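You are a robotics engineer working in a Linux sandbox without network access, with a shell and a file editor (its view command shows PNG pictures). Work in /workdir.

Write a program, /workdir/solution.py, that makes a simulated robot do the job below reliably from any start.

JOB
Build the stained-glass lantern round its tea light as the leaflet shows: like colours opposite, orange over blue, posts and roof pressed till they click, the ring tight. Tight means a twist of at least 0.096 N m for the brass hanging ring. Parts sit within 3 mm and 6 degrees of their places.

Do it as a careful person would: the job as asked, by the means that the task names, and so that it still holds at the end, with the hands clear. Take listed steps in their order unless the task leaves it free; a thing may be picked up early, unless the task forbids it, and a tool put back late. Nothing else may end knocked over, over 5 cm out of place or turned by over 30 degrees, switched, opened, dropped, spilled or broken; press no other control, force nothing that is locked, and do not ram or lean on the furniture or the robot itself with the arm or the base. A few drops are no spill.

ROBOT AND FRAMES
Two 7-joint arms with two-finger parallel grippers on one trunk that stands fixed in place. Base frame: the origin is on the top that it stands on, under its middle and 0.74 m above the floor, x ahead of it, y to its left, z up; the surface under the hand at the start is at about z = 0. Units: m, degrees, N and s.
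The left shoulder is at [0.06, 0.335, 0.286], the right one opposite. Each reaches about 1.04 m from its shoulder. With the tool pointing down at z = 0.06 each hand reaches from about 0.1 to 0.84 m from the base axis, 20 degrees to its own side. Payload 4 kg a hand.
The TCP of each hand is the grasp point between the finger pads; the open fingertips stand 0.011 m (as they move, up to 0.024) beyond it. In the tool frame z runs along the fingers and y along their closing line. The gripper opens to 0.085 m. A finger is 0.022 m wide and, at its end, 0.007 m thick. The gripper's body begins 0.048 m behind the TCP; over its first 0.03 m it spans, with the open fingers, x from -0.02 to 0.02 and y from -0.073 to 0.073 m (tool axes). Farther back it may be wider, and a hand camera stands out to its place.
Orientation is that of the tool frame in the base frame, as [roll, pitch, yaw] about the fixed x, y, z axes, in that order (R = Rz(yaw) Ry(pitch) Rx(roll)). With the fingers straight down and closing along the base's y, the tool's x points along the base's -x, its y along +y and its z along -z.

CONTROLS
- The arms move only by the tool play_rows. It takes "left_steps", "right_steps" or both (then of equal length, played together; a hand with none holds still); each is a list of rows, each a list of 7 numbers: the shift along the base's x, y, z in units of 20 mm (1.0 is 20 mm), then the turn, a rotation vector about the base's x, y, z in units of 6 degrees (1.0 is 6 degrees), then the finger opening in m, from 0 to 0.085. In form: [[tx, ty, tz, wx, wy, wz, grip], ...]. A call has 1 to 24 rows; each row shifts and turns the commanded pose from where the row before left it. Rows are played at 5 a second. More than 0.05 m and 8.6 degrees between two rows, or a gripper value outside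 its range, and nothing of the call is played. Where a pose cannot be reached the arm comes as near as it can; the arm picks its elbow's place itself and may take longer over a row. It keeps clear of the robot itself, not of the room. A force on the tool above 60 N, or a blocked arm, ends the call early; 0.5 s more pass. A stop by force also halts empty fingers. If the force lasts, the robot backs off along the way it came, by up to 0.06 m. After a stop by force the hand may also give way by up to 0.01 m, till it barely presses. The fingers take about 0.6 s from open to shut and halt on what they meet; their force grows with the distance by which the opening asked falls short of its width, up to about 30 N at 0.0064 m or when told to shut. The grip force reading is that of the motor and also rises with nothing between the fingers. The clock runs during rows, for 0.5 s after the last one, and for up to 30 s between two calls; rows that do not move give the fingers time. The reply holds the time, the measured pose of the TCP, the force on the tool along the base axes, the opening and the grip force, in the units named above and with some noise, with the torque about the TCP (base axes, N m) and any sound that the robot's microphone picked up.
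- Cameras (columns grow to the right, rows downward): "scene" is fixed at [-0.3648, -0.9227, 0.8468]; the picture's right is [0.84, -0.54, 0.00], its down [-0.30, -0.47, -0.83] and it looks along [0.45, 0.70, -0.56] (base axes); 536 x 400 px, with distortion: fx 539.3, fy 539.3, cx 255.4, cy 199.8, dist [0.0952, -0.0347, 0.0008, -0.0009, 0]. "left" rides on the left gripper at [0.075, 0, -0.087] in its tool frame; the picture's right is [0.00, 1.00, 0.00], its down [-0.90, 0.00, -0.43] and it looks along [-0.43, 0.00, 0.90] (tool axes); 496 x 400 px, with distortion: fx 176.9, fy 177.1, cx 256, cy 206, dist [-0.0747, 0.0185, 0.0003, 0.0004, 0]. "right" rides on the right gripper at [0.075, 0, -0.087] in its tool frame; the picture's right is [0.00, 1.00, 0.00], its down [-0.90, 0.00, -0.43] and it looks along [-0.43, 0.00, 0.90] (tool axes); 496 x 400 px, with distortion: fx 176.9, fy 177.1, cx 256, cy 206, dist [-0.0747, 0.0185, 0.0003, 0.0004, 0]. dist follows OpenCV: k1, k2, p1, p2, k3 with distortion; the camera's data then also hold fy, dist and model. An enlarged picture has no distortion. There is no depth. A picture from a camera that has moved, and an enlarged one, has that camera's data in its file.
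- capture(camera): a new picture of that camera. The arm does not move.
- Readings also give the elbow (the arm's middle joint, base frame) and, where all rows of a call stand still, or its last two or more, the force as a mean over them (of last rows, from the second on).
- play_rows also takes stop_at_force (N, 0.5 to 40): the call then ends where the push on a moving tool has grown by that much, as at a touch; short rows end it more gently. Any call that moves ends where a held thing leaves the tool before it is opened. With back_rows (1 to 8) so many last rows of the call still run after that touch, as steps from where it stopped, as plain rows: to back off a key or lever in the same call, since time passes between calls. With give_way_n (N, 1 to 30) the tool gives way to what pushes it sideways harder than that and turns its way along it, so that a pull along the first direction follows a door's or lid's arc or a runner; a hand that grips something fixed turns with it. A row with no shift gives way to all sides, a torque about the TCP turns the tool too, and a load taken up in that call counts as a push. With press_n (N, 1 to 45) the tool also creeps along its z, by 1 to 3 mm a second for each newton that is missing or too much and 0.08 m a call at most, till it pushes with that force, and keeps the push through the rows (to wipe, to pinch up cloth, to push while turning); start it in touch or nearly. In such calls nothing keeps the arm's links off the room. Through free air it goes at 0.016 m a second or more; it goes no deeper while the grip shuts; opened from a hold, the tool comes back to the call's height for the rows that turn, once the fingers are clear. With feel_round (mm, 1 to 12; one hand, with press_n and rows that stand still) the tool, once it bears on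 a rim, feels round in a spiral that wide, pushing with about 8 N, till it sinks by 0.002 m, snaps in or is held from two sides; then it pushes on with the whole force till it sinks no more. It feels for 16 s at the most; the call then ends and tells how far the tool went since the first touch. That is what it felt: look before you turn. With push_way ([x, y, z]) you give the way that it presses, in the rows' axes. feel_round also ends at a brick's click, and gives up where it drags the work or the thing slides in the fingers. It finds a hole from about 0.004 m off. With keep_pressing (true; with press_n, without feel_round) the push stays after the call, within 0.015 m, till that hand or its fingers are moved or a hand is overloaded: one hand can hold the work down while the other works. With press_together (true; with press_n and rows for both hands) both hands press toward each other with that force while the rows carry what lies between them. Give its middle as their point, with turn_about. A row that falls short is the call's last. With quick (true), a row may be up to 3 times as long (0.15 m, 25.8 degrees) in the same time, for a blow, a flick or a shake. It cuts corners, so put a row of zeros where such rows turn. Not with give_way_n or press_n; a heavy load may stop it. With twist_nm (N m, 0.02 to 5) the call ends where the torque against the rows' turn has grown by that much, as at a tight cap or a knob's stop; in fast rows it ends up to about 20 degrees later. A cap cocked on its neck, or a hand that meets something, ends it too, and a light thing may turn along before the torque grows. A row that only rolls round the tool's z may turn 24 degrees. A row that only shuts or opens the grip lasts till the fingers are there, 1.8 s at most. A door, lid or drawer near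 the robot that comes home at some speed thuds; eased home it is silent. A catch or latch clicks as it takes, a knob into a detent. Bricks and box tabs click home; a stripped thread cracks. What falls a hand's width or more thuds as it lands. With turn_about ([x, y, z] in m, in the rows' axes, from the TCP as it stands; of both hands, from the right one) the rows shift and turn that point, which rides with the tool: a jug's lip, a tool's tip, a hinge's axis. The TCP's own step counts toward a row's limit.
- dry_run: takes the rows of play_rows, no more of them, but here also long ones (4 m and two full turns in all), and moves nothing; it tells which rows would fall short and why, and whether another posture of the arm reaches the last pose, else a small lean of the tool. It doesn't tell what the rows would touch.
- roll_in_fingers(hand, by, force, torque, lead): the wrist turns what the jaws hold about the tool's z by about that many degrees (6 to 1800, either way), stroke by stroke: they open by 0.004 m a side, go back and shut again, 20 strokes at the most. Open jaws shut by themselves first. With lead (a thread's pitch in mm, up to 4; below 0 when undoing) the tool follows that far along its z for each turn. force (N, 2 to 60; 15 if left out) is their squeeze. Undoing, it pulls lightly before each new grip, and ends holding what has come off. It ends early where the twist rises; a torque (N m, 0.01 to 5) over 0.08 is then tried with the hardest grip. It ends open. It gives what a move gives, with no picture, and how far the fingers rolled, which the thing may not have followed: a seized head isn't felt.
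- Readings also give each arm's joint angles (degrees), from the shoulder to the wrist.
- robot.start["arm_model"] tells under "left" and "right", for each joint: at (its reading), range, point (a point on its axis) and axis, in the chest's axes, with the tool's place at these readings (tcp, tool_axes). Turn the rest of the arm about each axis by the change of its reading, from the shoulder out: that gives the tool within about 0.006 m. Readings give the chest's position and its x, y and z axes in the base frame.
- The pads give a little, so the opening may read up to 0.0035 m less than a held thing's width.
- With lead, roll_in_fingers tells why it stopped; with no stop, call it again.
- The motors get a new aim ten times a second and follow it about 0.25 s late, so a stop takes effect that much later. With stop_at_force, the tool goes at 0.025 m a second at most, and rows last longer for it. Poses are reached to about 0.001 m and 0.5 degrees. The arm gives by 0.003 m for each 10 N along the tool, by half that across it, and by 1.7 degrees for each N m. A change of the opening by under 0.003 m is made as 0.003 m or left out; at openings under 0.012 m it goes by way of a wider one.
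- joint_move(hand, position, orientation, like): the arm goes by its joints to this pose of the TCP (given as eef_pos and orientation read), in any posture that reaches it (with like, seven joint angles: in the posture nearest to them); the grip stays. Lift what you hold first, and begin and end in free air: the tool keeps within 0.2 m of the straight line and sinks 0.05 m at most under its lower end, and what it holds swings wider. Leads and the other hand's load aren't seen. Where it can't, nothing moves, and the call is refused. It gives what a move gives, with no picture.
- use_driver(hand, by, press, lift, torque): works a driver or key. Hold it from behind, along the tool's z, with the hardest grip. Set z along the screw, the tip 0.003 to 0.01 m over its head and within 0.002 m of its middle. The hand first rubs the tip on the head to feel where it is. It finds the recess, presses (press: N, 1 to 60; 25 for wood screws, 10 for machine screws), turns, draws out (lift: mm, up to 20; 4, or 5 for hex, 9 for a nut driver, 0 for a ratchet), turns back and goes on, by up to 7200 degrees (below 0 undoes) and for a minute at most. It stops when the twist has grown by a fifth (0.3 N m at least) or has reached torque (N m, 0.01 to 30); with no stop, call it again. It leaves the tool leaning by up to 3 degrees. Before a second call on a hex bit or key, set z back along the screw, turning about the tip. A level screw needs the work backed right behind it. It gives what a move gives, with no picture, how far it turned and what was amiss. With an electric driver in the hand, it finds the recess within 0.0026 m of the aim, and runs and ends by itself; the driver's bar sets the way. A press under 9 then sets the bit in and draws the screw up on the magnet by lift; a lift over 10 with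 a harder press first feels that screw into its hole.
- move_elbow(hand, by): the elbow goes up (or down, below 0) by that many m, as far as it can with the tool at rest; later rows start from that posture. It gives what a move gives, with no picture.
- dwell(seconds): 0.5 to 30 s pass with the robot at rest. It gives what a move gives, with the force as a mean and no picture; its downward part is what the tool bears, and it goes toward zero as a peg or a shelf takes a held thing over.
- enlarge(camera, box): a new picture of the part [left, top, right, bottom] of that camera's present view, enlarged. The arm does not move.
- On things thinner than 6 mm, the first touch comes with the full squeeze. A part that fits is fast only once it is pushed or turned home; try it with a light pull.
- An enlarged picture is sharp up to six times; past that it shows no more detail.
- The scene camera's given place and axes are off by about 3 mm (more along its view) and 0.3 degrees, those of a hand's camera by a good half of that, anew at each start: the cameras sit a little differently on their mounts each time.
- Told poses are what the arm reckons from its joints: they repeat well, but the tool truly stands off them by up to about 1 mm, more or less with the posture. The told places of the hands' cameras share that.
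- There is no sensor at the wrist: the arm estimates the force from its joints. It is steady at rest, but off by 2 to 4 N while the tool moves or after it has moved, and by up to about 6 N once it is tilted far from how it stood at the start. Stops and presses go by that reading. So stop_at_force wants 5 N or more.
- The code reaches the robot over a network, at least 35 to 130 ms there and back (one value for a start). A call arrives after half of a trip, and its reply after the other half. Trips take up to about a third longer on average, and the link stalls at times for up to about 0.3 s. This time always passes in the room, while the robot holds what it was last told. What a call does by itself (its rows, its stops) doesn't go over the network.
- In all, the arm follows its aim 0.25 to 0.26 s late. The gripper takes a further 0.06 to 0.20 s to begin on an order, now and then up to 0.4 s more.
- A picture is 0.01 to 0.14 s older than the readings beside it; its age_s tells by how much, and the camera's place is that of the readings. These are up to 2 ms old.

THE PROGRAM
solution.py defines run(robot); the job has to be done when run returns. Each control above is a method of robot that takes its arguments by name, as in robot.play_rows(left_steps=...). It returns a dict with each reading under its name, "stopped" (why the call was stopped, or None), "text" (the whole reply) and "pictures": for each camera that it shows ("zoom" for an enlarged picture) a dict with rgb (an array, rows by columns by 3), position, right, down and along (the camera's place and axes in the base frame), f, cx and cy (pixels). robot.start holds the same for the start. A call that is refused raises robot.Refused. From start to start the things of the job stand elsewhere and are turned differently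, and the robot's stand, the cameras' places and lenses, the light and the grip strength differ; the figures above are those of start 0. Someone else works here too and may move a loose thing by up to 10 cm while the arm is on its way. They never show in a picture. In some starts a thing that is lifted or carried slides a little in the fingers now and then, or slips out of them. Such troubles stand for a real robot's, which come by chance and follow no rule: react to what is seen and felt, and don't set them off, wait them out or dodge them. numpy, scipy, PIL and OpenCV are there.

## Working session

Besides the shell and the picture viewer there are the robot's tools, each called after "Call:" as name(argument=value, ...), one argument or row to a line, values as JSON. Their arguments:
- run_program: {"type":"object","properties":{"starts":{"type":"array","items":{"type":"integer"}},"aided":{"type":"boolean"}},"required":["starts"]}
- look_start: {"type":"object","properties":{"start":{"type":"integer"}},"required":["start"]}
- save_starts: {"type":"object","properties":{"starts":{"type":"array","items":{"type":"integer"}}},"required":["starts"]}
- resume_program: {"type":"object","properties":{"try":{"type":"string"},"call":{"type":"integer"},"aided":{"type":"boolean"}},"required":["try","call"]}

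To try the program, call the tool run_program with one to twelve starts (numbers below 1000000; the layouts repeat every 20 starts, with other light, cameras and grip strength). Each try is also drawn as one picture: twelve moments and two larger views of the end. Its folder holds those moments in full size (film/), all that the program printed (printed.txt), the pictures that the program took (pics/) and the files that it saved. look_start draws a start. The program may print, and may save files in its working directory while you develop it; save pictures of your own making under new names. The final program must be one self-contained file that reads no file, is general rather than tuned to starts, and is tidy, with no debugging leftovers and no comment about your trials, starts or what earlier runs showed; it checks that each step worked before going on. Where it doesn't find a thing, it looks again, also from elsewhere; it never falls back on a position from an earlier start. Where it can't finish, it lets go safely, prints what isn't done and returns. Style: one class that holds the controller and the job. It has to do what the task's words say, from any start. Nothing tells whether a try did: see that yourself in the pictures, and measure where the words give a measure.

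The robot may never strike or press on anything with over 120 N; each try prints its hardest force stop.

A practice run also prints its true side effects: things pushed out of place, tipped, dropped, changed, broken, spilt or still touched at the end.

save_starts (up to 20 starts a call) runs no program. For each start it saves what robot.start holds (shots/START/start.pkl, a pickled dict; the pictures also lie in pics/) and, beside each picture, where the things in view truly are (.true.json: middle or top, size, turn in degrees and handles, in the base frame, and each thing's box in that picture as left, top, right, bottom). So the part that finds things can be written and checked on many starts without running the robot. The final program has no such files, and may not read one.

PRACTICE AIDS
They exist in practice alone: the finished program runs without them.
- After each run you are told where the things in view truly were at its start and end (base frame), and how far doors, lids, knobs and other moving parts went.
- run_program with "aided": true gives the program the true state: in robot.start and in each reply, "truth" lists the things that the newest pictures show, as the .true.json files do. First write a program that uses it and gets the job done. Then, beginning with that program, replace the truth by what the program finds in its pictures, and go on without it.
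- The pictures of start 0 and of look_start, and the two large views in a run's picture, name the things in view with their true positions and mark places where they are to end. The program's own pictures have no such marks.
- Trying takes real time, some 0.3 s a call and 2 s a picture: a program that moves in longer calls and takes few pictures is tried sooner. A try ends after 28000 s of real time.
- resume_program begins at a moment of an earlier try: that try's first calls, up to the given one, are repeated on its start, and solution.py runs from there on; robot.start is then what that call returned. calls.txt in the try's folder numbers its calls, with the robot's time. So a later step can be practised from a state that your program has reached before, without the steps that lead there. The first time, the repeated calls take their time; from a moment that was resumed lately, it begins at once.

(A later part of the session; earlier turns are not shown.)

View /tmp/a.png

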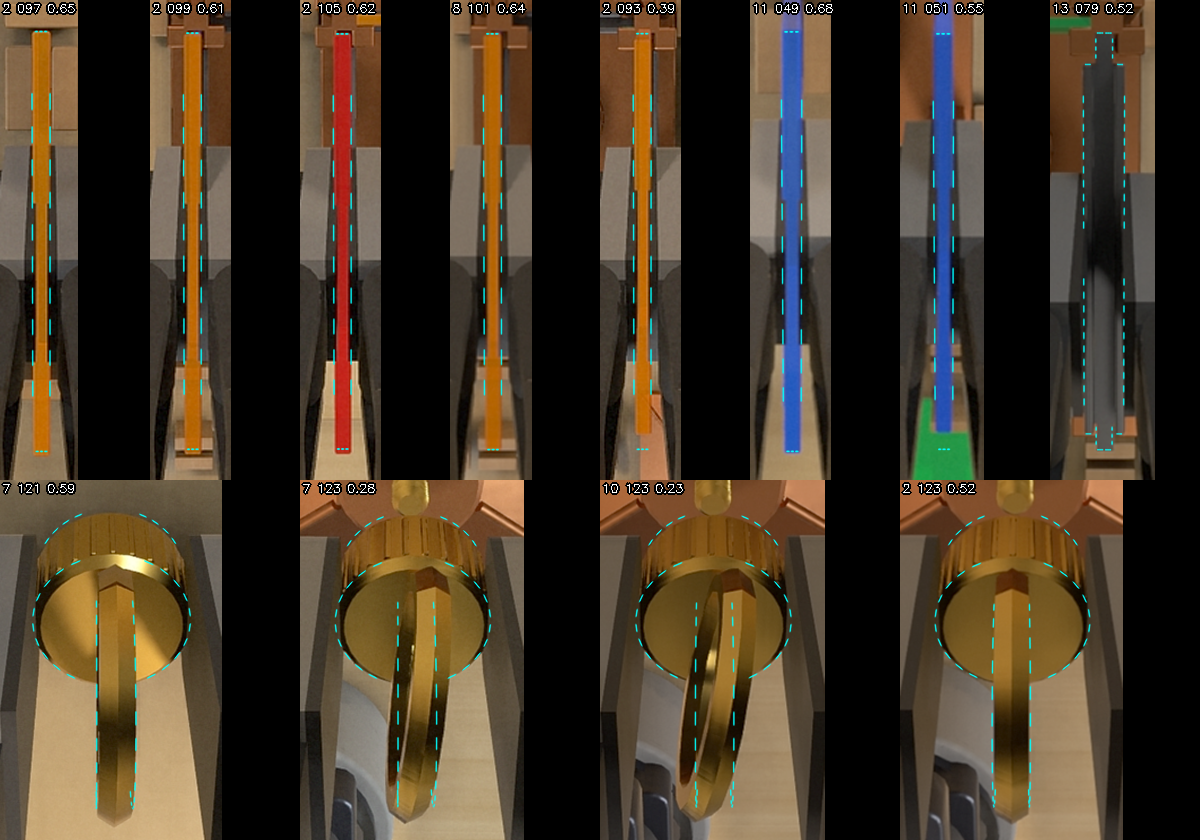

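```bash
cd /workdir; sed -n 1,420p src/main.py
```

```text
"""Builds the stained-glass lantern round its tea light.

Lengths are in mm and angles in degrees. A pose is (origin, axes). A part's origin is the middle
of its foot, with x along the part and away from the hand's camera; the lantern's origin is the
middle of its base's top.
"""
from collections import namedtuple
from itertools import combinations, product

import cv2
import numpy as np
from scipy.optimize import differential_evolution
from scipy.spatial.transform import Rotation

UP = np.array([0.0, 0.0, 1.0])
ALONG, ACROSS, HEIGHT, ROLL, TILT, YAW = range(6)


# ---------------------------------------------------------------- geometry

def spin(axis, degrees):
    return Rotation.from_euler(axis, degrees, degrees=True).as_matrix()


def upright(x, y, z, yaw=0.0):
    return np.array([x, y, z], float), spin('z', yaw)


def pointing_down(yaw, pitch):
    return spin('z', yaw) @ np.diag([-1.0, 1.0, -1.0]) @ spin('y', pitch)


def compose(outer, inner):
    return outer[0] + outer[1] @ inner[0], outer[1] @ inner[1]


def inverse(pose):
    return -pose[0] @ pose[1], pose[1].T


def moved(pose, change):
    """The pose shifted and turned in its own frame."""
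    return compose(pose, (change[:3], Rotation.from_rotvec(np.radians(change[3:])).as_matrix()))


def difference(start, end):
    """The shift and the rotation vector that lead from one pose to the other."""
    return end[0] - start[0], np.degrees(Rotation.from_matrix(end[1] @ start[1].T).as_rotvec())


def raised(pose, by):
    return pose[0] + by * UP, pose[1]


def backed(tool, by):
    """The tool's pose drawn back along its fingers."""
    return tool[0] - by * tool[1][:, 2], tool[1]


def turned(pose, degrees):
    return pose[0], spin('z', degrees) @ pose[1]


def at_height(pose, z):
    return raised(pose, z - pose[0][2])


def distance(a, b):
    return np.linalg.norm(a[0][:2] - b[0][:2])


def heading(pose):
    return np.degrees(np.arctan2(pose[1][1, 0], pose[1][0, 0]))


def unit(vector):
    return vector / (np.linalg.norm(vector) + 1e-9)


def wrap(degrees, period):
    return (degrees + period / 2) % period - period / 2


# ---------------------------------------------------------------- outlines: arrays of short straight pieces

def lines(*ends):
    pieces = []
    for a, b in np.array(ends, float):
        count = int(np.clip(np.linalg.norm(b - a) / 2, 3, 10))
        stops = a + np.linspace(0.12, 0.88, count + 1)[:, None] * (b - a)
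        pieces += zip(stops[:-1], stops[1:])
    return np.array(pieces)


def oblong(length, width, z):
    corners = [(i * length / 2, j * width / 2, z) for i, j in ((1, 1), (-1, 1), (-1, -1), (1, -1))]
    return lines(*zip(corners, corners[1:] + corners[:1]))


def arc(radius, z, start=0, end=360, count=36):
    angles = np.radians(np.linspace(start, end, count + 1))
    stops = np.stack([radius * np.cos(angles), radius * np.sin(angles), np.full_like(angles, z)], 1)
    return np.stack([stops[:-1], stops[1:]], 1)


def joined(*outlines):
    return np.concatenate(outlines)


def mirrored(edges):
    return joined(edges, edges * [1, -1, 1])


def repeated(edges, times):
    return joined(*(edges @ spin('z', 360 * i / times).T for i in range(times)))


def pane_edges(height):
    """The top of a pane, with its short ends counted twice."""
    ends = lines(*(((x, -1.55, height), (x, 1.55, height)) for x in (-38, 38)))
    return joined(ends, ends, mirrored(lines(((-38, 1.55, height), (38, 1.55, height)))))


def boxes(*blocks):
    """The edges of blocks given as (half sizes, middle), and for each piece the way out of its block."""
    pieces, outward = [], []
    for half, middle in blocks:
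        for a, b in combinations(np.array(list(product((-1, 1), repeat=3))), 2):
            if (a != b).sum() == 1:
                count = int(np.ceil(np.linalg.norm((a - b) * half) / 10))
                stops = np.linspace(a, b, count + 1) * half + middle
                pieces += zip(stops[:-1], stops[1:])
                outward += [(a + b) / 2] * count
    return np.array(pieces), np.array(outward)


# ---------------------------------------------------------------- pictures

def develop(picture, camera):
    """A picture with its camera and the maps that the searches work on."""
    rgb = picture['rgb'].astype(np.float32)
    log = np.log(cv2.GaussianBlur(rgb, (0, 0), 0.8) + 8)
    grey = rgb.mean(2)
    planes = np.dstack([grey, rgb[..., 0] - rgb[..., 1], rgb[..., 2] - rgb[..., 1]])
    planes = cv2.GaussianBlur(planes, (0, 0), 0.8)
    level = cv2.GaussianBlur(grey, (0, 0), 5) + 15
    gu, gv = (cv2.Sobel(planes, cv2.CV_32F, *way) / (8 * level[..., None]) for way in ((1, 0), (0, 1)))
    return {'camera': camera, 'f': picture['f'], 'centre': np.array([picture['cx'], picture['cy']]),
            'tint': np.dstack([log[..., 0] - log[..., 1], log[..., 2] - log[..., 1], log.mean(2)]),
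            'planes': planes, 'slopes': np.dstack([(gu * gu).sum(2), (gu * gv).sum(2), (gv * gv).sum(2)])}


def project(view, points):
    local = (points - view['camera'][0]) @ view['camera'][1]
    return view['centre'] + view['f'] * local[..., :2] / local[..., 2:]


def on_level(view, pixels, z):
    eye, axes = view['camera']
    rays = (pixels - view['centre']) / view['f'] @ axes.T[:2] + axes.T[2]
    return eye + rays * (z - eye[2]) / rays[..., 2:]


def sample(image, pixels):
    """The image at the nearest pixels; zero outside it."""
    u, v = np.rint(pixels[..., 0]).astype(int), np.rint(pixels[..., 1]).astype(int)
    inside = (u >= 0) & (u < image.shape[1]) & (v >= 0) & (v < image.shape[0])
    return image[v * inside, u * inside] * inside[..., None]


def support(view, pixels, normals):
    """From -1 to 1: how clearly the picture has an edge at these pixels that faces these ways."""
    s = sample(view['slopes'], pixels)
    nu, nv = normals[..., 0], normals[..., 1]
    across = np.maximum(s[..., 0] * nu * nu + 2 * s[..., 1] * nu * nv + s[..., 2] * nv * nv, 0)
    a, b = np.sqrt(across), np.sqrt(np.maximum(s[..., 0] + s[..., 2] - across, 0))
    return (a - b) / (a + b + 0.03)


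def drawn(view, edges, pose):
    """Middles, normals and halves of an outline's pieces in the picture."""
    ends = project(view, pose[0] + edges @ pose[1].T)
    halves = (ends[:, 1] - ends[:, 0]) / 2
    normals = halves[:, ::-1] * [1, -1] / (np.linalg.norm(halves, axis=1, keepdims=True) + 1e-9)
    return ends.mean(1), normals, halves


def rates(view, edges, pose, ways):
    """How the pieces move in the picture with each way in which the pose may change."""
    here = drawn(view, edges, pose)[0]
    return np.stack([(drawn(view, edges, moved(pose, np.eye(6)[w] * 1e-3))[0] - here) / 1e-3 for w in ways], -1)


def search(view, edges, pose, spans):
    """The pose within the spans at which the picture best supports the outline."""
    speed = dict(zip(spans, np.linalg.norm(rates(view, edges, pose, spans), axis=1).max(0)))
    grids = {w: np.linspace(-span, span, 2 * int(np.ceil(span * speed[w] / 1.6)) + 1) for w, span in spans.items()}
    slides = [w for w in spans if w < ROLL]
    shifts = np.stack(np.meshgrid(*(grids[w] for w in slides)), -1).reshape(-1, len(slides))
    remoteness = ((shifts / [spans[w] for w in slides]) ** 2).sum(1)
    turning = max(ROLL, *spans)
    best = (-np.inf, pose)
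    for angle in grids.get(turning, [0.0]):
        trial = moved(pose, np.eye(6)[turning] * angle)
        middles, normals, _ = drawn(view, edges, trial)
        pixels = middles + np.einsum('nkw,gw->gnk', rates(view, edges, trial, slides), shifts)
        score = support(view, pixels, normals).mean(1) - 0.02 * (remoteness + (angle / spans.get(turning, 1)) ** 2)
        if score.max() > best[0]:
            best = (score.max(), moved(trial, shifts[score.argmax()] @ np.eye(6)[slides]))
    return best[1]


def settle(view, edges, pose, spans):
    """Draws the outline onto the picture's edges to a fraction of a pixel; gives the pose and its support."""
    steps = np.arange(-3.5, 3.6, 0.5)
    done = np.zeros(len(spans))
    stiffness = np.diag([(0.5 / span) ** 2 for span in spans.values()])
    for width in (2.0, 1.5, 1.2, 1.2):
        middles, normals, halves = drawn(view, edges, pose)
        grid = middles[:, None] + steps[:, None] * normals[:, None]
        profile = sum(cv2.remap(view['planes'], (grid + t * halves[:, None]).astype(np.float32), None,
                                cv2.INTER_LINEAR, borderMode=cv2.BORDER_REPLICATE) for t in (-0.7, 0, 0.7))
        slope = np.linalg.norm(profile[:, 2:] - profile[:, :-2], axis=2)
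        peak = np.clip((slope * np.exp(-(steps[1:-1] / width) ** 2 / 4)).argmax(1), 1, slope.shape[1] - 2)
        a, b, c = (slope[np.arange(len(peak)), peak + i] for i in (-1, 0, 1))
        miss = steps[1:-1][peak] + 0.5 * np.clip((c - a) / np.maximum(2 * (2 * b - a - c), 1e-6), -2, 2)
        trust = np.maximum(support(view, middles + miss[:, None] * normals, normals), 0) ** 2
        gain = np.einsum('nkw,nk->nw', rates(view, edges, pose, spans), normals)
        step = np.zeros(len(spans))
        for _ in range(4):
            weight = trust / (1 + ((miss - gain @ step) / (0.5 * width)) ** 2)
            step = np.linalg.solve(gain.T @ (gain * weight[:, None]) + stiffness,
                                   gain.T @ (weight * miss) - stiffness @ done)
        done += step
        pose = moved(pose, step @ np.eye(6)[list(spans)])
    return pose, support(view, *drawn(view, edges, pose)[:2]).mean()


def fit(view, edges, pose, spans):
    return settle(view, edges, search(view, edges, pose, spans), spans)


def coloured(view, colour):
    """Where the picture has this colour; its tints count from that of the wood."""
    red, blue, light = np.moveaxis(view['tint'], 2, 0)
    return {'wood': (abs(red - 0.04) < 0.14) & (abs(blue) < 0.13),
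            'copper': (red > 0.17) & (blue < -0.03) & (blue > -1.3 * red),
            'yellow': (blue < -0.25) & (blue < -1.2 * red) & (red > -0.05),
            'red': (red > 0.05) & (red + 0.7 * np.maximum(blue, 0) > 0.42) & (blue > -0.3 * red),
            'green': (red < -0.35) & (blue < 0.1),
            'blue': (blue > 0.45) & (blue - red > 0.8),
            'white': (light > 0.15) & (blue - red > 0.15),
            'grey': (light < -0.35) & (blue > 0.05) & (0.15 < blue - red) & (blue - red < 0.8)}[colour]


def masked(view, colour, hidden):
    """One where the picture has this colour, but not over the hull of the hidden points."""
    mask = coloured(view, colour).astype(np.uint8)
    if hidden is not None:
        cv2.fillConvexPoly(mask, cv2.convexHull(project(view, hidden).astype(np.int32)), 0)
    return cv2.morphologyEx(mask, cv2.MORPH_CLOSE, np.ones((3, 3)))


def patches(view, mask):
    """The rims of those patches of the mask that lie on wood."""
    wood = coloured(view, 'wood')
    for rim in cv2.findContours(mask, cv2.RETR_EXTERNAL, cv2.CHAIN_APPROX_NONE)[0]:
        if len(rim) > 25:
            around = cv2.drawContours(np.zeros_like(mask), [rim], 0, 1, 16) > mask
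            if wood[around].mean() > 0.3:
                yield rim[:, 0]


def likeness(views, body, places, axes, gap):
    """For many poses of a body: how far its silhouettes have edges, with its colour inside them and not outside."""
    pieces, outward = body
    points = joined(pieces[:, 0], pieces[:, 1], pieces.mean(1) - gap * outward, pieces.mean(1) + gap * outward)
    points = places[:, None] + points @ axes.transpose(0, 2, 1)
    total = 0
    for view in views:
        a, b, inner, outer = np.split(project(view, points), 4, 1)
        length = np.linalg.norm(b - a, axis=2) + 1e-9
        on_silhouette = np.sign(np.einsum('ni,nij->nj', view['camera'][0] - places, axes)) @ outward.T == 0
        score = (support(view, (a + b) / 2, (b - a)[..., ::-1] * [1, -1] / length[..., None])
                 + (sample(view['mask'], inner) - 0.6 * sample(view['mask'], outer))[..., 0])
        total = total + np.average(score, 1, length * on_silhouette + 1e-9)
    return total / len(views)


def blurred(view, by):
    """The view with its edges and its mask spread out by about so many mm."""
    sigma = by * view['f'] / view['camera'][0][2]
    return {**view, 'slopes': cv2.GaussianBlur(view['slopes'], (0, 0), sigma),
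            'mask': cv2.GaussianBlur(view['mask'].astype(np.float32), (0, 0), sigma)[..., None]}


def match(views, body, seeds, chance):
    """The pose of a body's middle that suits the masked views best, however it lies, and its likeness.

    Random poses at the seeds climb by ever smaller steps while the worst of them drop out."""
    half = np.abs(body[0]).max((0, 1))
    reach = np.sqrt(half @ half - half ** 2)

    def varied(places, axes, changes):
        return places + changes[:, :3] * [1, 1, 2], axes @ Rotation.from_rotvec(changes[:, 3:] / reach).as_matrix()

    places, axes = seeds, Rotation.from_quat(chance.normal(size=(len(seeds), 4))).as_matrix()
    for count, step in ((300, 2.5), (120, 1.8), (40, 1.2), (15, 0.7)):
        soft = [blurred(view, step) for view in views]
        scores = likeness(soft, body, places, axes, 1 + step)
        best = np.argsort(-scores)[:count]
        places, axes, scores = places[best], axes[best], scores[best]
        for _ in range(50):
            new_places, new_axes = varied(places, axes, chance.normal(0, step, (len(places), 6)))
            new_scores = likeness(soft, body, new_places, new_axes, 1 + step)
            won = new_scores > scores
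            places[won], axes[won], scores[won] = new_places[won], new_axes[won], new_scores[won]
    place, axes = places[scores.argmax()], axes[scores.argmax()]
    soft = [blurred(view, 0.4) for view in views]
    polish = differential_evolution(lambda changes: -likeness(soft, body, *varied(place, axes, changes.T), 1.2),
                                    [(-4, 4)] * 6, x0=np.zeros(6), maxiter=60, tol=0, seed=0, polish=False,
                                    updating='deferred', vectorized=True)
    place, axes = varied(place, axes, polish.x[None])
    return (place[0], axes[0]), -polish.fun


# ---------------------------------------------------------------- the kit

PITCH = 42
BASE_HEIGHT = 14
POST_TOP = 104
ROOF_SEAT = 98.4
CORNERS = [(PITCH, PITCH), (PITCH, -PITCH), (-PITCH, PITCH), (-PITCH, -PITCH)]

SOCKET = oblong(8.9, 8.9, 0)
CROSS = repeated(mirrored(lines(((7.9, 2.17, 0), (7.9, 7.9, 0)), ((7.9, 2.17, 0), (3.3, 2.17, 0)),
                                ((3.3, 0, 0), (3.3, 2.17, 0)))), 4)
BASE_EDGES = joined(oblong(106, 106, 0), *(SOCKET + (x, y, 0) for x, y in CORNERS))
POST_TOPS = joined(*(CROSS + (x, y, POST_TOP) for x, y in CORNERS))
NEAR_POST_TOPS = POST_TOPS[POST_TOPS[:, 0, 0] < 0]
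POST_EDGES = joined(CROSS + (0, 0, 112), mirrored(lines(
    ((-7.9, 7.9, 8), (-7.9, 7.9, 112)), ((-7.9, 2.17, 8), (-7.9, 2.17, 112)), ((-7.9, 2.17, 8), (-7.9, 7.9, 8)))))
BAR_EDGES = repeated(mirrored(lines(((0, 3.52, 10), (32, 3.52, 10)), ((32.9, 1.47, 6), (38.3, 1.47, 6)),
                                    *2 * [((38.3, 0, 6), (38.3, 1.47, 6)), ((32.9, 2.1, 10), (32.9, 3.4, 10))])), 2)
ROOF_EDGES = joined(oblong(112, 112, 7.7), arc(12.9, 53.7, count=30), arc(3.2, 62, count=12))
LOOP_EDGES = mirrored(arc(12.5, 2.05, 10, 190, 14) @ spin('x', 90).T + (0, 0, 26.5))
RING_EDGES = joined(LOOP_EDGES, mirrored(joined(arc(10.4, 12, 25, 160, 10), arc(10.4, 0, 115, 160, 4))))
PAD_OPENING = 30
PAD_EDGES = mirrored(lines(((-6, 14.9, 23.6), (7, 14.9, 23.6)), ((11, 21.6, 21), (11, 21.6, -11)),
                           ((10.2, 15.4, 22.1), (10.2, 21.3, 22.1)), ((11, 16.6, 19), (11, 16.6, -12)),
                           ((11, 16.4, -13.15), (11, 21.4, -13.15))))

POST_BODY = boxes(((7.9, 7.9, 52), (0, 0, 4)), ((4, 4, 4), (0, 0, -52)))
BAR_BODY = boxes(((32.9, 3.6, 5), 0), *(((2.6, 1.5, 1), (x, 0, 0)) for x in (-35.5, 35.5)))

# colour, length, width, level: its patch seen from above, and how high over its foot that lies;
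# period: the turn after which it looks the same; rest: its foot above the board; top: its height;
# tips: where the fingertips take it (along, up); pitch: the hand's lean; opening, held: the gap before and on it;
# entry, seat: its foot above the base as it enters its place and as it comes to rest there;
# body: its shape round its middle, for parts that don't stay upright when they fall.
Part = namedtuple('Part', 'name colour length width level period rest top edges tips pitch opening held '
                          'entry seat body', defaults=[None])
BASE = Part('base', 'copper', (95, 130), (95, 125), 0, 90, BASE_HEIGHT, 0, BASE_EDGES, (45, 0), 18, 30, 0, 0, 0)
TEA_LIGHT = Part('tea light', 'white', (28, 44), (28, 44), 15, 0, 0, 16, arc(17.35, 15), (0, 7), 0, 55, 38, 5, 0)
POST = Part('post', 'copper', (12, 170), (12, 50), 112, 90, 2, 112, POST_EDGES, (-5, 70), 18, 32, 16,
            0, -7, POST_BODY)
BLUE = Part('blue pane', 'blue', (65, 100), (2, 42), 38, 180, 0, 60, pane_edges(60), (-5, 30), 10.5, 16, 3,
            104, 0, boxes(((38, 1.5, 30), 0)))
GREEN = BLUE._replace(name='green pane', colour='green')
BAR = Part('glazing bar', 'grey', (55, 88), (3, 18), 6, 180, 8, 10, BAR_EDGES, (-4, -1.5), 20.5, 18, 7.3,
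           100, 56, BAR_BODY)
RED = Part('red pane', 'red', (62, 100), (2, 30), 26, 180, 0, 40, pane_edges(40), (-5.5, 15), 20, 16, 3,
           104, 62, boxes(((38, 1.5, 20), 0)))
ORANGE = RED._replace(name='orange pane', colour='yellow')
PANES = BLUE, GREEN, RED, ORANGE
RACKED = *PANES, BAR
ROOF = Part('roof', 'copper', (100, 140), (95, 130), 8, 90, 0, 62, ROOF_EDGES, (0, 38), 0, 45, 26, 104, 99.5)
RING = Part('ring', 'yellow', (20, 45), (16, 32), 14, 180, 0, 41, RING_EDGES, (0, 5), 0, 45, 21, 160.3, 158.7)

# The leaflet's steps: each part with its place on the base and whether it lies across the base's x.
FAR_AND_NEAR = [(PITCH, 0, True), (-PITCH, 0, True)]
LEFT_AND_RIGHT = [(0, -PITCH, False), (0, PITCH, False)]
STEPS = [(part, *place) for part, places in (
    (TEA_LIGHT, [(0, 0, False)]), (POST, [(x, y, False) for x, y in CORNERS]),
    (BLUE, FAR_AND_NEAR), (GREEN, LEFT_AND_RIGHT), (BAR, FAR_AND_NEAR + LEFT_AND_RIGHT),
    (ORANGE, FAR_AND_NEAR), (RED, LEFT_AND_RIGHT), (ROOF, [(0, 0, False)]), (RING, [(0, 0, True)])) for place in places]

HOVER = 22
NUDGES = [(0, 0), (0.7, 0), (-0.7, 0), (0, 0.7), (0, -0.7)]
CLEAR = 0.3
THREAD_PITCH = 1.0
RING_STEP = 45
RING_LEAD = 25


def screwed(pose, degrees):
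    """The pose turned clockwise and lowered as the ring's thread would lower it."""
    return raised(turned(pose, -degrees), -THREAD_PITCH * degrees / 360)


# ---------------------------------------------------------------- the hands

SIDES = {'left': 1, 'right': -1}
FINGERTIPS = 24
WRIST = 310
SHOULDER = np.array([60, 335, 286])
HAND_HULL = boxes(((20, 73, 15), (0, 0, -63)), ((40, 40, 70), (0, 0, -150)), ((20, 25, 15), (75, 0, -90)))[0][:, 0]
VIEWPOINTS = [(330, 220, 400), (270, 150, 420), (300, 330, 420), (350, 110, 440)]
HANDOVER = np.array([330.0, 0, 220])

# middle: the point between the pads; proper: whether the other hand can then take the part as from its rack.
Grasp = namedtuple('Grasp', 'cost hand middle axes width proper')


def within_reach(pose):
    return 110 < pose[0][0] < 450 and abs(pose[0][1]) < 530


def distinct(spots, apart):
    """Of spots given as (cost, pose): the poses within reach, the cheapest first, none of them twice."""
```

```bash
cd /workdir; sed -n 420,820p src/main.py
```

```text
    """Of spots given as (cost, pose): the poses within reach, the cheapest first, none of them twice."""
    poses = [pose for _, pose in sorted(spots, key=lambda spot: spot[0]) if within_reach(pose)]
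    return [pose for i, pose in enumerate(poses) if all(distance(pose, other) > apart for other in poses[:i])]


def finger_reach(opening):
    """How far the fingertips stand beyond the TCP."""
    return FINGERTIPS - 56.9 + np.sqrt(57.2 ** 2 - (opening / 2 - 5.8) ** 2)


def wrist_turn(hand, axes):
    """How far a hand with these axes is turned anticlockwise from the middle of its wrist's range."""
    return wrap(heading((0, axes)) + 180 - 100 * SIDES[hand], 360)


def grip_on(part, rise=0):
    """The tool's pose in the frame of a part that it holds as planned, or so far over that."""
    axes = pointing_down(0, part.pitch)
    return np.array([part.tips[0], 0, part.tips[1] + rise]) - FINGERTIPS * axes[:, 2], axes


def wrong_glass(view, part, pose):
    """Whether the pane with this pose is of another colour than the one wanted."""
    pixels = drawn(view, part.edges * [0.9, 0, 1], pose)[0]
    shares = {pane.colour: sample(coloured(view, pane.colour)[..., None], pixels).mean() for pane in PANES}
    return part in PANES and shares[part.colour] < max(shares.values())


def headroom(part):
    """How far over its grip the hand stands while it has a close look at a part."""
    return 70 if part is BASE else part.top - part.tips[1] + 15


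def side_height(part):
    """How high over its foot a part is taken from the side."""
    return 25 if part is POST else part.top / 2


def grasps(part, pose):
    """Ways to take a fallen part, whose middle has this pose, between the jaws."""
    middle, frame = pose
    half = np.abs(part.body[0]).max((0, 1))
    if np.median(half) < 10:
        length = frame[:, half.argmax()]
        up = unit(UP - length[2] * length)
        frame = np.array([np.cross(up, length), up, length] if part is POST else [length, up, np.cross(length, up)]).T
    for axis, flip in product(np.flatnonzero((half < 40) & (abs(frame[2]) < 0.72)), (1, -1)):
        closing = flip * frame[:, axis]
        down = unit(closing[2] * closing - UP)
        plumb = np.array([np.cross(closing, down), closing, down]).T
        square = np.degrees(np.arctan(frame[:, 1] @ plumb[:, 0] / (frame[:, 1] @ down))) if axis != 1 else 0
        offsets = [np.zeros(3)] + [side * 0.55 * half[i] * np.eye(3)[i]
                                   for i in range(3) if i != axis and half[i] > 15 for side in (1, -1)]
        rolls = (0, -15, 15) if half[axis] < 10 else (0,)
        for offset, lean, roll in product(offsets, (square, *range(-45, 46, 15)), rolls):
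            axes = plumb @ spin('y', lean) @ spin('x', roll)
            inward = frame.T @ axes[:, 2]
            if axes[2, 2] > -0.68 or abs(inward) @ half + inward @ offset > 50:
                continue
            proper = (axis == 0 and lean == square and not roll and axes[:, 0] @ frame[:, 2] * (part is POST) >= 0
                      and abs(offset[2] + part.top / 2 - side_height(part)) < 2)
            cost = (np.degrees(np.arccos(-axes[2, 2])) / 30 + abs(closing[2]) * 3 + abs(lean - square) / 40
                    + abs(roll) / 15 + np.linalg.norm(offset) / 40 - (frame @ offset)[2] / 12 - 1.5 * proper)
            place = middle + frame @ offset
            for hand, side in SIDES.items():
                stretch = np.linalg.norm(place - (WRIST + 12) * axes[:, 2] - SHOULDER * [1, side, 1])
                turn = abs(wrist_turn(hand, axes))
                if 262 < stretch < 680 and turn < 145:
                    yield Grasp(cost + max(stretch - 520, 0) / 100 + turn / 400, hand, place, axes,
                                2 * half[axis], proper)


def alike(grasp, other):
    """Whether two grasps put the fingers in nearly the same places."""
    return (np.linalg.norm(grasp.middle - other.middle) < 8
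            and abs(np.diag(grasp.axes.T @ other.axes)).sum() > 2.8)


class LanternBuilder:
    def __init__(self, robot):
        self.robot = robot
        self.reading = robot.start
        self.aim = {hand: self.tool(hand) for hand in SIDES}
        self.grip = {hand: PAD_OPENING for hand in SIDES}
        self.lens = {hand: robot.start['pictures'][hand] for hand in SIDES}
        self.mount = {}
        for hand, lens in self.lens.items():
            camera = 1000 * np.array(lens['position']), np.array([lens[k] for k in ('right', 'down', 'along')]).T
            self.mount[hand] = compose(inverse(self.tool(hand)), camera)
        self.hand = None
        self.part = self.hold = self.clarity = None
        self.lantern = None
        self.board = 15.0
        self.ceiling = POST_TOP + 55.0
        self.surveys, self.spots, self.wood = [], {}, {}
        self.chance = np.random.default_rng(0)
        self.clicks = self.catches = 0
        self.done = 0

    # ------------------------------------------------------------ readings and moves

    def call(self, control, **arguments):
        """Calls a control, keeps its readings and counts the catches that snap in or pop out."""
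        reply = getattr(self.robot, control)(**arguments)
        heard = str(reply.get('heard'))
        self.clicks += heard.count('snap') - heard.count('pop')
        self.reading = {**self.reading, **reply}
        return reply

    def tool(self, hand=None):
        hand = hand or self.hand
        return 1000 * np.array(self.reading[hand + '_eef_pos']), spin('xyz', self.reading[hand + '_orientation'])

    def load(self):
        """Where the held part is."""
        return compose(self.tool(), inverse(self.hold))

    def gap(self):
        return 1000 * self.reading[self.hand + '_opening']

    def lost(self):
        """Whether the part that should be in the hand is not."""
        return bool(self.part) and abs(self.gap() - self.part.held) > 2.0

    def rows_to(self, goal, step, turn):
        shift, twist = difference(self.aim[self.hand], goal)
        count = int(max(1, np.ceil(np.linalg.norm(shift) / step), np.ceil(np.linalg.norm(twist) / turn)))
        self.aim[self.hand] = goal
        return [[*map(float, shift / count / 20), *map(float, twist / count / 6), self.grip[self.hand] / 1000]] * count

    def move(self, *goals, step=40.0, turn=8.0, trim=0.6, **options):
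        """Takes the tool through the poses; False if it was stopped. It stays put once it has lost its part.

        The share `trim` of what it then misses is made up in the next move: for free air only."""
        if self.lost():
            return False
        way = unit(goals[-1][0] - self.aim[self.hand][0])
        rows = [row for goal in goals for row in self.rows_to(goal, step, turn)]
        for first in range(0, len(rows), 24):
            if self.call('play_rows', **{self.hand + '_steps': rows[first:first + 24]}, **options)['stopped']:
                on_the_way = goals[-1][0] + (self.tool()[0] - goals[-1][0]) @ way * way, goals[-1][1]
                self.aim[self.hand] = on_the_way if 'stop_at_force' in options else self.tool()
                return False
        shift, twist = difference(goals[-1], self.tool())
        if trim and np.linalg.norm(shift) > 3:
            trim = 1.0
        self.aim[self.hand] = (goals[-1][0] + trim * shift,
                               Rotation.from_rotvec(np.radians(trim * twist)).as_matrix() @ goals[-1][1])
        return True

    def set_grip(self, opening):
        self.grip[self.hand] = opening
        self.move(self.aim[self.hand], trim=0)

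    def fly(self, goal):
        """Goes up, across above the kit and down again; False if it didn't get there."""
        start = self.aim[self.hand]
        level = max(goal[0][2], self.ceiling + (self.hold[0][2] if self.part else FINGERTIPS))
        turn = wrist_turn(self.hand, goal[1]) - wrist_turn(self.hand, start[1])
        way = [at_height(start, level)] * 2 * int(start[0][2] < level - 10)
        way += [turned(at_height(start, level), turn / 2)] * int(abs(turn) > 150) + [at_height(goal, level)] * 2
        way = way * int(distance(start, goal) > 15) + [goal] * 2
        return self.move(*way) and np.linalg.norm(self.tool()[0] - goal[0]) < 10

    def wound_up(self):
        """Whether the upper arm has tipped over backwards, a posture that soon runs into the joints' ends."""
        return self.reading[self.hand + '_joint angles'][1] < 0

    def park(self):
        """Takes the hand aside, and there brings a wound-up arm back to its first posture."""
        hand = self.hand
        aside = np.array([360.0, 320 * SIDES[hand], 310]), pointing_down(0, 0)
        if (not self.fly(aside) or self.wound_up()) and not self.lost():
            self.call('joint_move', hand=hand, position=(aside[0] / 1000).tolist(),
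                      orientation=Rotation.from_matrix(aside[1]).as_euler('xyz', degrees=True).tolist(),
                      like=self.robot.start[hand + '_joint angles'])
            self.aim[hand] = self.tool()

    def travel(self, goal):
        """Flies to the goal, by way of the parking place if the arm's posture is a poor one."""
        if self.fly(goal) and (self.part or not self.wound_up()):
            return
        self.park()
        if not self.fly(goal) and not self.lost():
            raise RuntimeError(f'the {self.hand} hand was held up on its way')

    def use(self, hand):
        """Makes this the working hand, with the other one out of its way."""
        if self.hand not in (hand, None):
            self.park()
        self.hand = hand

    def press(self, limit):
        """Pushes straight down, harder and harder, till it clicks or the limit is reached, and eases off."""
        clicks = self.clicks
        for _ in range(14):
            self.move(raised(self.aim[self.hand], -1.3), trim=0)
            if self.clicks > clicks or self.reading[self.hand + '_wrist_force'][2] > limit:
                break
        self.ease_off()

    def ease_off(self):
        self.move(at_height(self.aim[self.hand], self.tool()[0][2]), trim=0)

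    def prod(self, spot, limit):
        """Presses on a spot with the shut fingertips; gives the height at which they came to rest."""
        self.grip[self.hand] = 0
        touch = spot[0] + FINGERTIPS * UP, pointing_down(heading(spot), 0)
        self.travel(raised(touch, 8))
        self.move(raised(touch, -3), step=2, trim=0, stop_at_force=8)
        self.press(limit)
        height = self.aim[self.hand][0][2] - FINGERTIPS
        self.move(raised(touch, 10), trim=0)
        return height

    # ------------------------------------------------------------ seeing

    def picture(self, box):
        """An enlarged picture. A hand's first one is of the whole bench, so its middling tint is the wood's."""
        picture = self.call('enlarge', camera=self.hand, box=[int(edge) for edge in box])['pictures']['zoom']
        view = develop(picture, compose(self.tool(), self.mount[self.hand]))
        if self.hand not in self.wood:
            self.wood[self.hand] = np.median(view['tint'][:len(view['tint']) * 2 // 3], (0, 1))
        return {**view, 'tint': view['tint'] - self.wood[self.hand]}

    def close_up(self, edges, pose, slack):
        """A picture of where an outline should be, with some room round it."""
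        lens = self.lens[self.hand]
        size = np.array(lens['rgb'].shape[1::-1])
        whole = {'camera': compose(self.tool(), self.mount[self.hand]), 'f': lens['f'],
                 'centre': np.array([lens['cx'], lens['cy']])}
        pixels = joined(*(drawn(whole, edges + (i * slack, i * slack, 0), pose)[0] for i in (-1, 1)))
        low, high = np.clip([pixels.min(0), pixels.max(0)], 0, size)
        half = (size - 1) / 2 * np.clip(((high - low) / size).max(), 1 / 6, 1)
        middle = np.clip((low + high) / 2, half, size - 1 - half)
        return self.picture([*(middle - half), *(middle + half)])

    def measure(self, edges, pose, spans):
        """Takes a close picture of where an outline should be and fits it; None if it isn't there."""
        found, clarity = fit(self.close_up(edges, pose, spans[ACROSS] + 6), edges, pose, spans)
        return found if clarity > CLEAR else None

    def camera_at(self, place, axes):
        return place - axes @ self.mount[self.hand][0], axes

    def shift_camera(self, by):
        self.mount[self.hand] = self.mount[self.hand][0] + by, self.mount[self.hand][1]

    def calibrate(self):
        """Corrects the camera's place on its mount by where it sees the finger pads."""
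        for _ in range(3):
            seen = self.measure(PAD_EDGES, self.tool(), {ALONG: 4, ACROSS: 4, HEIGHT: 6})
            if seen:
                self.shift_camera(-compose(inverse(self.tool()), seen)[0])
                return
            self.travel(raised(self.aim[self.hand], 30))
        raise RuntimeError(f'the {self.hand} camera does not show the fingers')

    def feel_base(self, guess):
        """Measures the base and touches it; the height felt settles how far the camera is from the pads."""
        base = self.inspect(BASE, guess)
        if not base:
            raise RuntimeError(f'the {self.hand} camera does not show the base')
        to_pads = PAD_EDGES.mean((0, 1)) - self.mount[self.hand][0]
        way = self.tool()[1] @ to_pads
        share = (self.prod(compose(base, upright(38, 0, 0)), 8) - base[0][2]) / way[2]
        self.shift_camera(share * to_pads)
        return base[0] + share * way, base[1]

    def both_hands(self):
        """Makes each hand the working one in turn."""
        for hand in sorted(SIDES, key=lambda name: name != self.hand):
            self.use(hand)
            yield hand

    def survey(self, x, y, z):
        """Each hand takes a picture of its half of the bench."""
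        first = not self.surveys
        self.surveys = []
        self.spots = {part.name: self.spots[part.name] for part in RACKED if part.name in self.spots}
        for hand in self.both_hands():
            self.grip[hand] = PAD_OPENING
            self.travel(self.camera_at(np.array([x, y * SIDES[hand], z], float), pointing_down(0, 25)))
            lens = self.lens[hand]
            self.surveys.append(self.picture(np.tile([lens['cx'], lens['cy']], 2)
                                             + lens['f'] * np.array([-0.85, -0.82, 0.85, 0.54])))
            if first:
                self.calibrate()

    def lantern_hull(self):
        if not self.lantern:
            return None
        top = POST_TOP + 5 if self.catches else 0
        box = [(1.4 * x, 1.4 * y, z) for x, y in CORNERS for z in (-BASE_HEIGHT, top)]
        return self.lantern[0] + box @ self.lantern[1].T

    def blobs(self, part, z):
        """The rims, laid on this level, of the survey's patches in the part's colour, each with its view."""
        for view in self.surveys:
            for rim in patches(view, masked(view, part.colour, self.lantern_hull())):
                yield view, on_level(view, rim, z)[:, :2].astype(np.float32)

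    def likely_spots(self, part):
        """Rough poses of what looks like this part in the survey, the least slanted sights first."""
        foot = self.board + part.rest
        spots = []
        for view, rim in self.blobs(part, foot + part.level):
            middle, sides, angle = cv2.minAreaRect(rim)
            if not (part.length[0] < max(sides) < part.length[1] and part.width[0] < min(sides) < part.width[1]):
                continue
            poses = [upright(*middle, foot, angle + 90 * (sides[1] > sides[0]))]
            if part is POST:
                poses = [upright(*point, foot, heading(self.lantern)) for point in rim[::12]]
            if part.colour == 'copper':
                fits = [fit(view, part.edges, pose, {ALONG: 9, ACROSS: 9}) for pose in poses]
                poses = [pose for pose, clarity in fits if clarity > CLEAR]
            spots += [(distance(pose, view['camera']), pose) for pose in poses]
        return distinct(spots, 25)

    def inspect(self, part, pose):
        """Brings the hand down over a part in two stages and measures it at each; None if it isn't there."""
        self.grip[self.hand] = part.opening
        easy = 20 * SIDES[self.hand]
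        slim = np.abs(part.edges[..., :2]).max() < 15
        for slack, turn in ((12, part.period / 2 if slim else 6), (4, 8 if slim else 2)):
            yaw = easy + wrap(heading(pose) - easy, part.period) if part.period else 0
            pose = compose(pose, upright(0, 0, 0, yaw - heading(pose)))
            low = compose(pose, grip_on(part, headroom(part)))
            if slack > 4:
                self.travel(compose(pose, grip_on(part, max(self.ceiling - pose[0][2] - part.tips[1],
                                                            headroom(part) + 10))))
            elif not self.move(low, low, step=5, stop_at_force=12):
                return None
            spans = {ALONG: slack, ACROSS: slack, HEIGHT: slack / 2 * (part is BASE), YAW: turn * bool(part.period)}
            view = self.close_up(part.edges, pose, slack + 6)
            pose, clarity = fit(view, part.edges, pose, {way: span for way, span in spans.items() if span})
            if clarity < CLEAR or wrong_glass(view, part, pose):
                return None
        return pose

    def use_nearer(self, pose):
        self.use('left' if pose[0][1] > (self.lantern[0][1] if self.lantern else 0) else 'right')

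    def find(self, part):
        """Leaves a hand just over such a part and gives its pose; None if the survey shows none that stands."""
        if part.name not in self.spots:
            self.spots[part.name] = self.likely_spots(part)
        while self.spots[part.name]:
            spot = self.spots[part.name].pop(0)
            self.use_nearer(spot)
            pose = self.inspect(part, spot)
            if pose:
                return pose
        return None

    def find_fallen(self, part):
        """The pose of the middle of such a part, however it lies, from three close views; None if there is none."""
        level = self.board + 15
        face = 4 * np.sort(np.abs(part.body[0]).max((0, 1)))[1:].prod()
        spots = [(abs(np.log(cv2.contourArea(rim) / face + 1e-3)), upright(*cv2.minAreaRect(rim)[0], level))
                 for _, rim in self.blobs(part, level)]
        for spot in distinct([spot for spot in spots if spot[0] < 2.4], 50)[:3]:
            self.use_nearer(spot)
            self.grip[self.hand] = 85
            views, seeds = [], []
            for offset in ((10, 75), (70, 0), (10, -75)):
                place = np.minimum(spot[0] + (*offset, 250), (340, np.inf, np.inf))
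                self.travel(self.camera_at(place, pointing_down(0, 10)))
                view = self.close_up(oblong(170, 200, 0), spot, 0)
                views.append({**view, 'mask': masked(view, part.colour, self.lantern_hull())})
                pixels = np.argwhere(views[-1]['mask'])[:, ::-1]
                pixels = pixels[np.linalg.norm(on_level(view, pixels, level) - spot[0], axis=1) < 75]
                if len(pixels):
                    heights = self.chance.uniform(self.board - 15, self.board + 55, (5000, 1))
                    seeds.append(on_level(view, self.chance.choice(pixels, 5000), heights))
            if seeds:
                pose, score = match(views, part.body, joined(*seeds), self.chance)
                if score > (1.25 if part is POST else 0.9):
                    return pose
        return None

    def clear_spot(self):
        """The plainest stretch of wood in the survey that is handy for both arms and apart from the lantern."""
        places = np.array([(x, y, self.board) for x in range(290, 351, 6) for y in range(-220, 221, 10)])
        places = places[np.linalg.norm(places - self.lantern[0], axis=1) > 175]
        disc = joined(*(arc(radius, 0)[:, 0] for radius in range(8, 57, 4)))
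        plain = [coloured(view, 'wood') & (view['slopes'][..., ::2].sum(2) < 0.025 ** 2) for view in self.surveys]
        shares = [sample(mask[..., None], project(view, places[:, None] + disc)).mean((1, 2))
                  for view, mask in zip(self.surveys, plain)]
        return places[(np.max(shares, 0) - abs(places[:, 1]) / 1e4).argmax()]

    def check_hold(self):
        """Measures where the part sits between the fingers, at the height that it is thought to have."""
        edges, load = self.part.edges, self.load()
        seen, self.clarity = fit(self.close_up(edges, load, 9), edges, load, {ALONG: 4, ACROSS: 1.5})
        if self.clarity > CLEAR:
            self.hold = compose(inverse(seen), self.tool())

    def check_slide(self):
        """Looks whether the part has slid in the fingers and allows for it; False if it can't be made out."""
        edges, load = self.part.edges, self.load()
```

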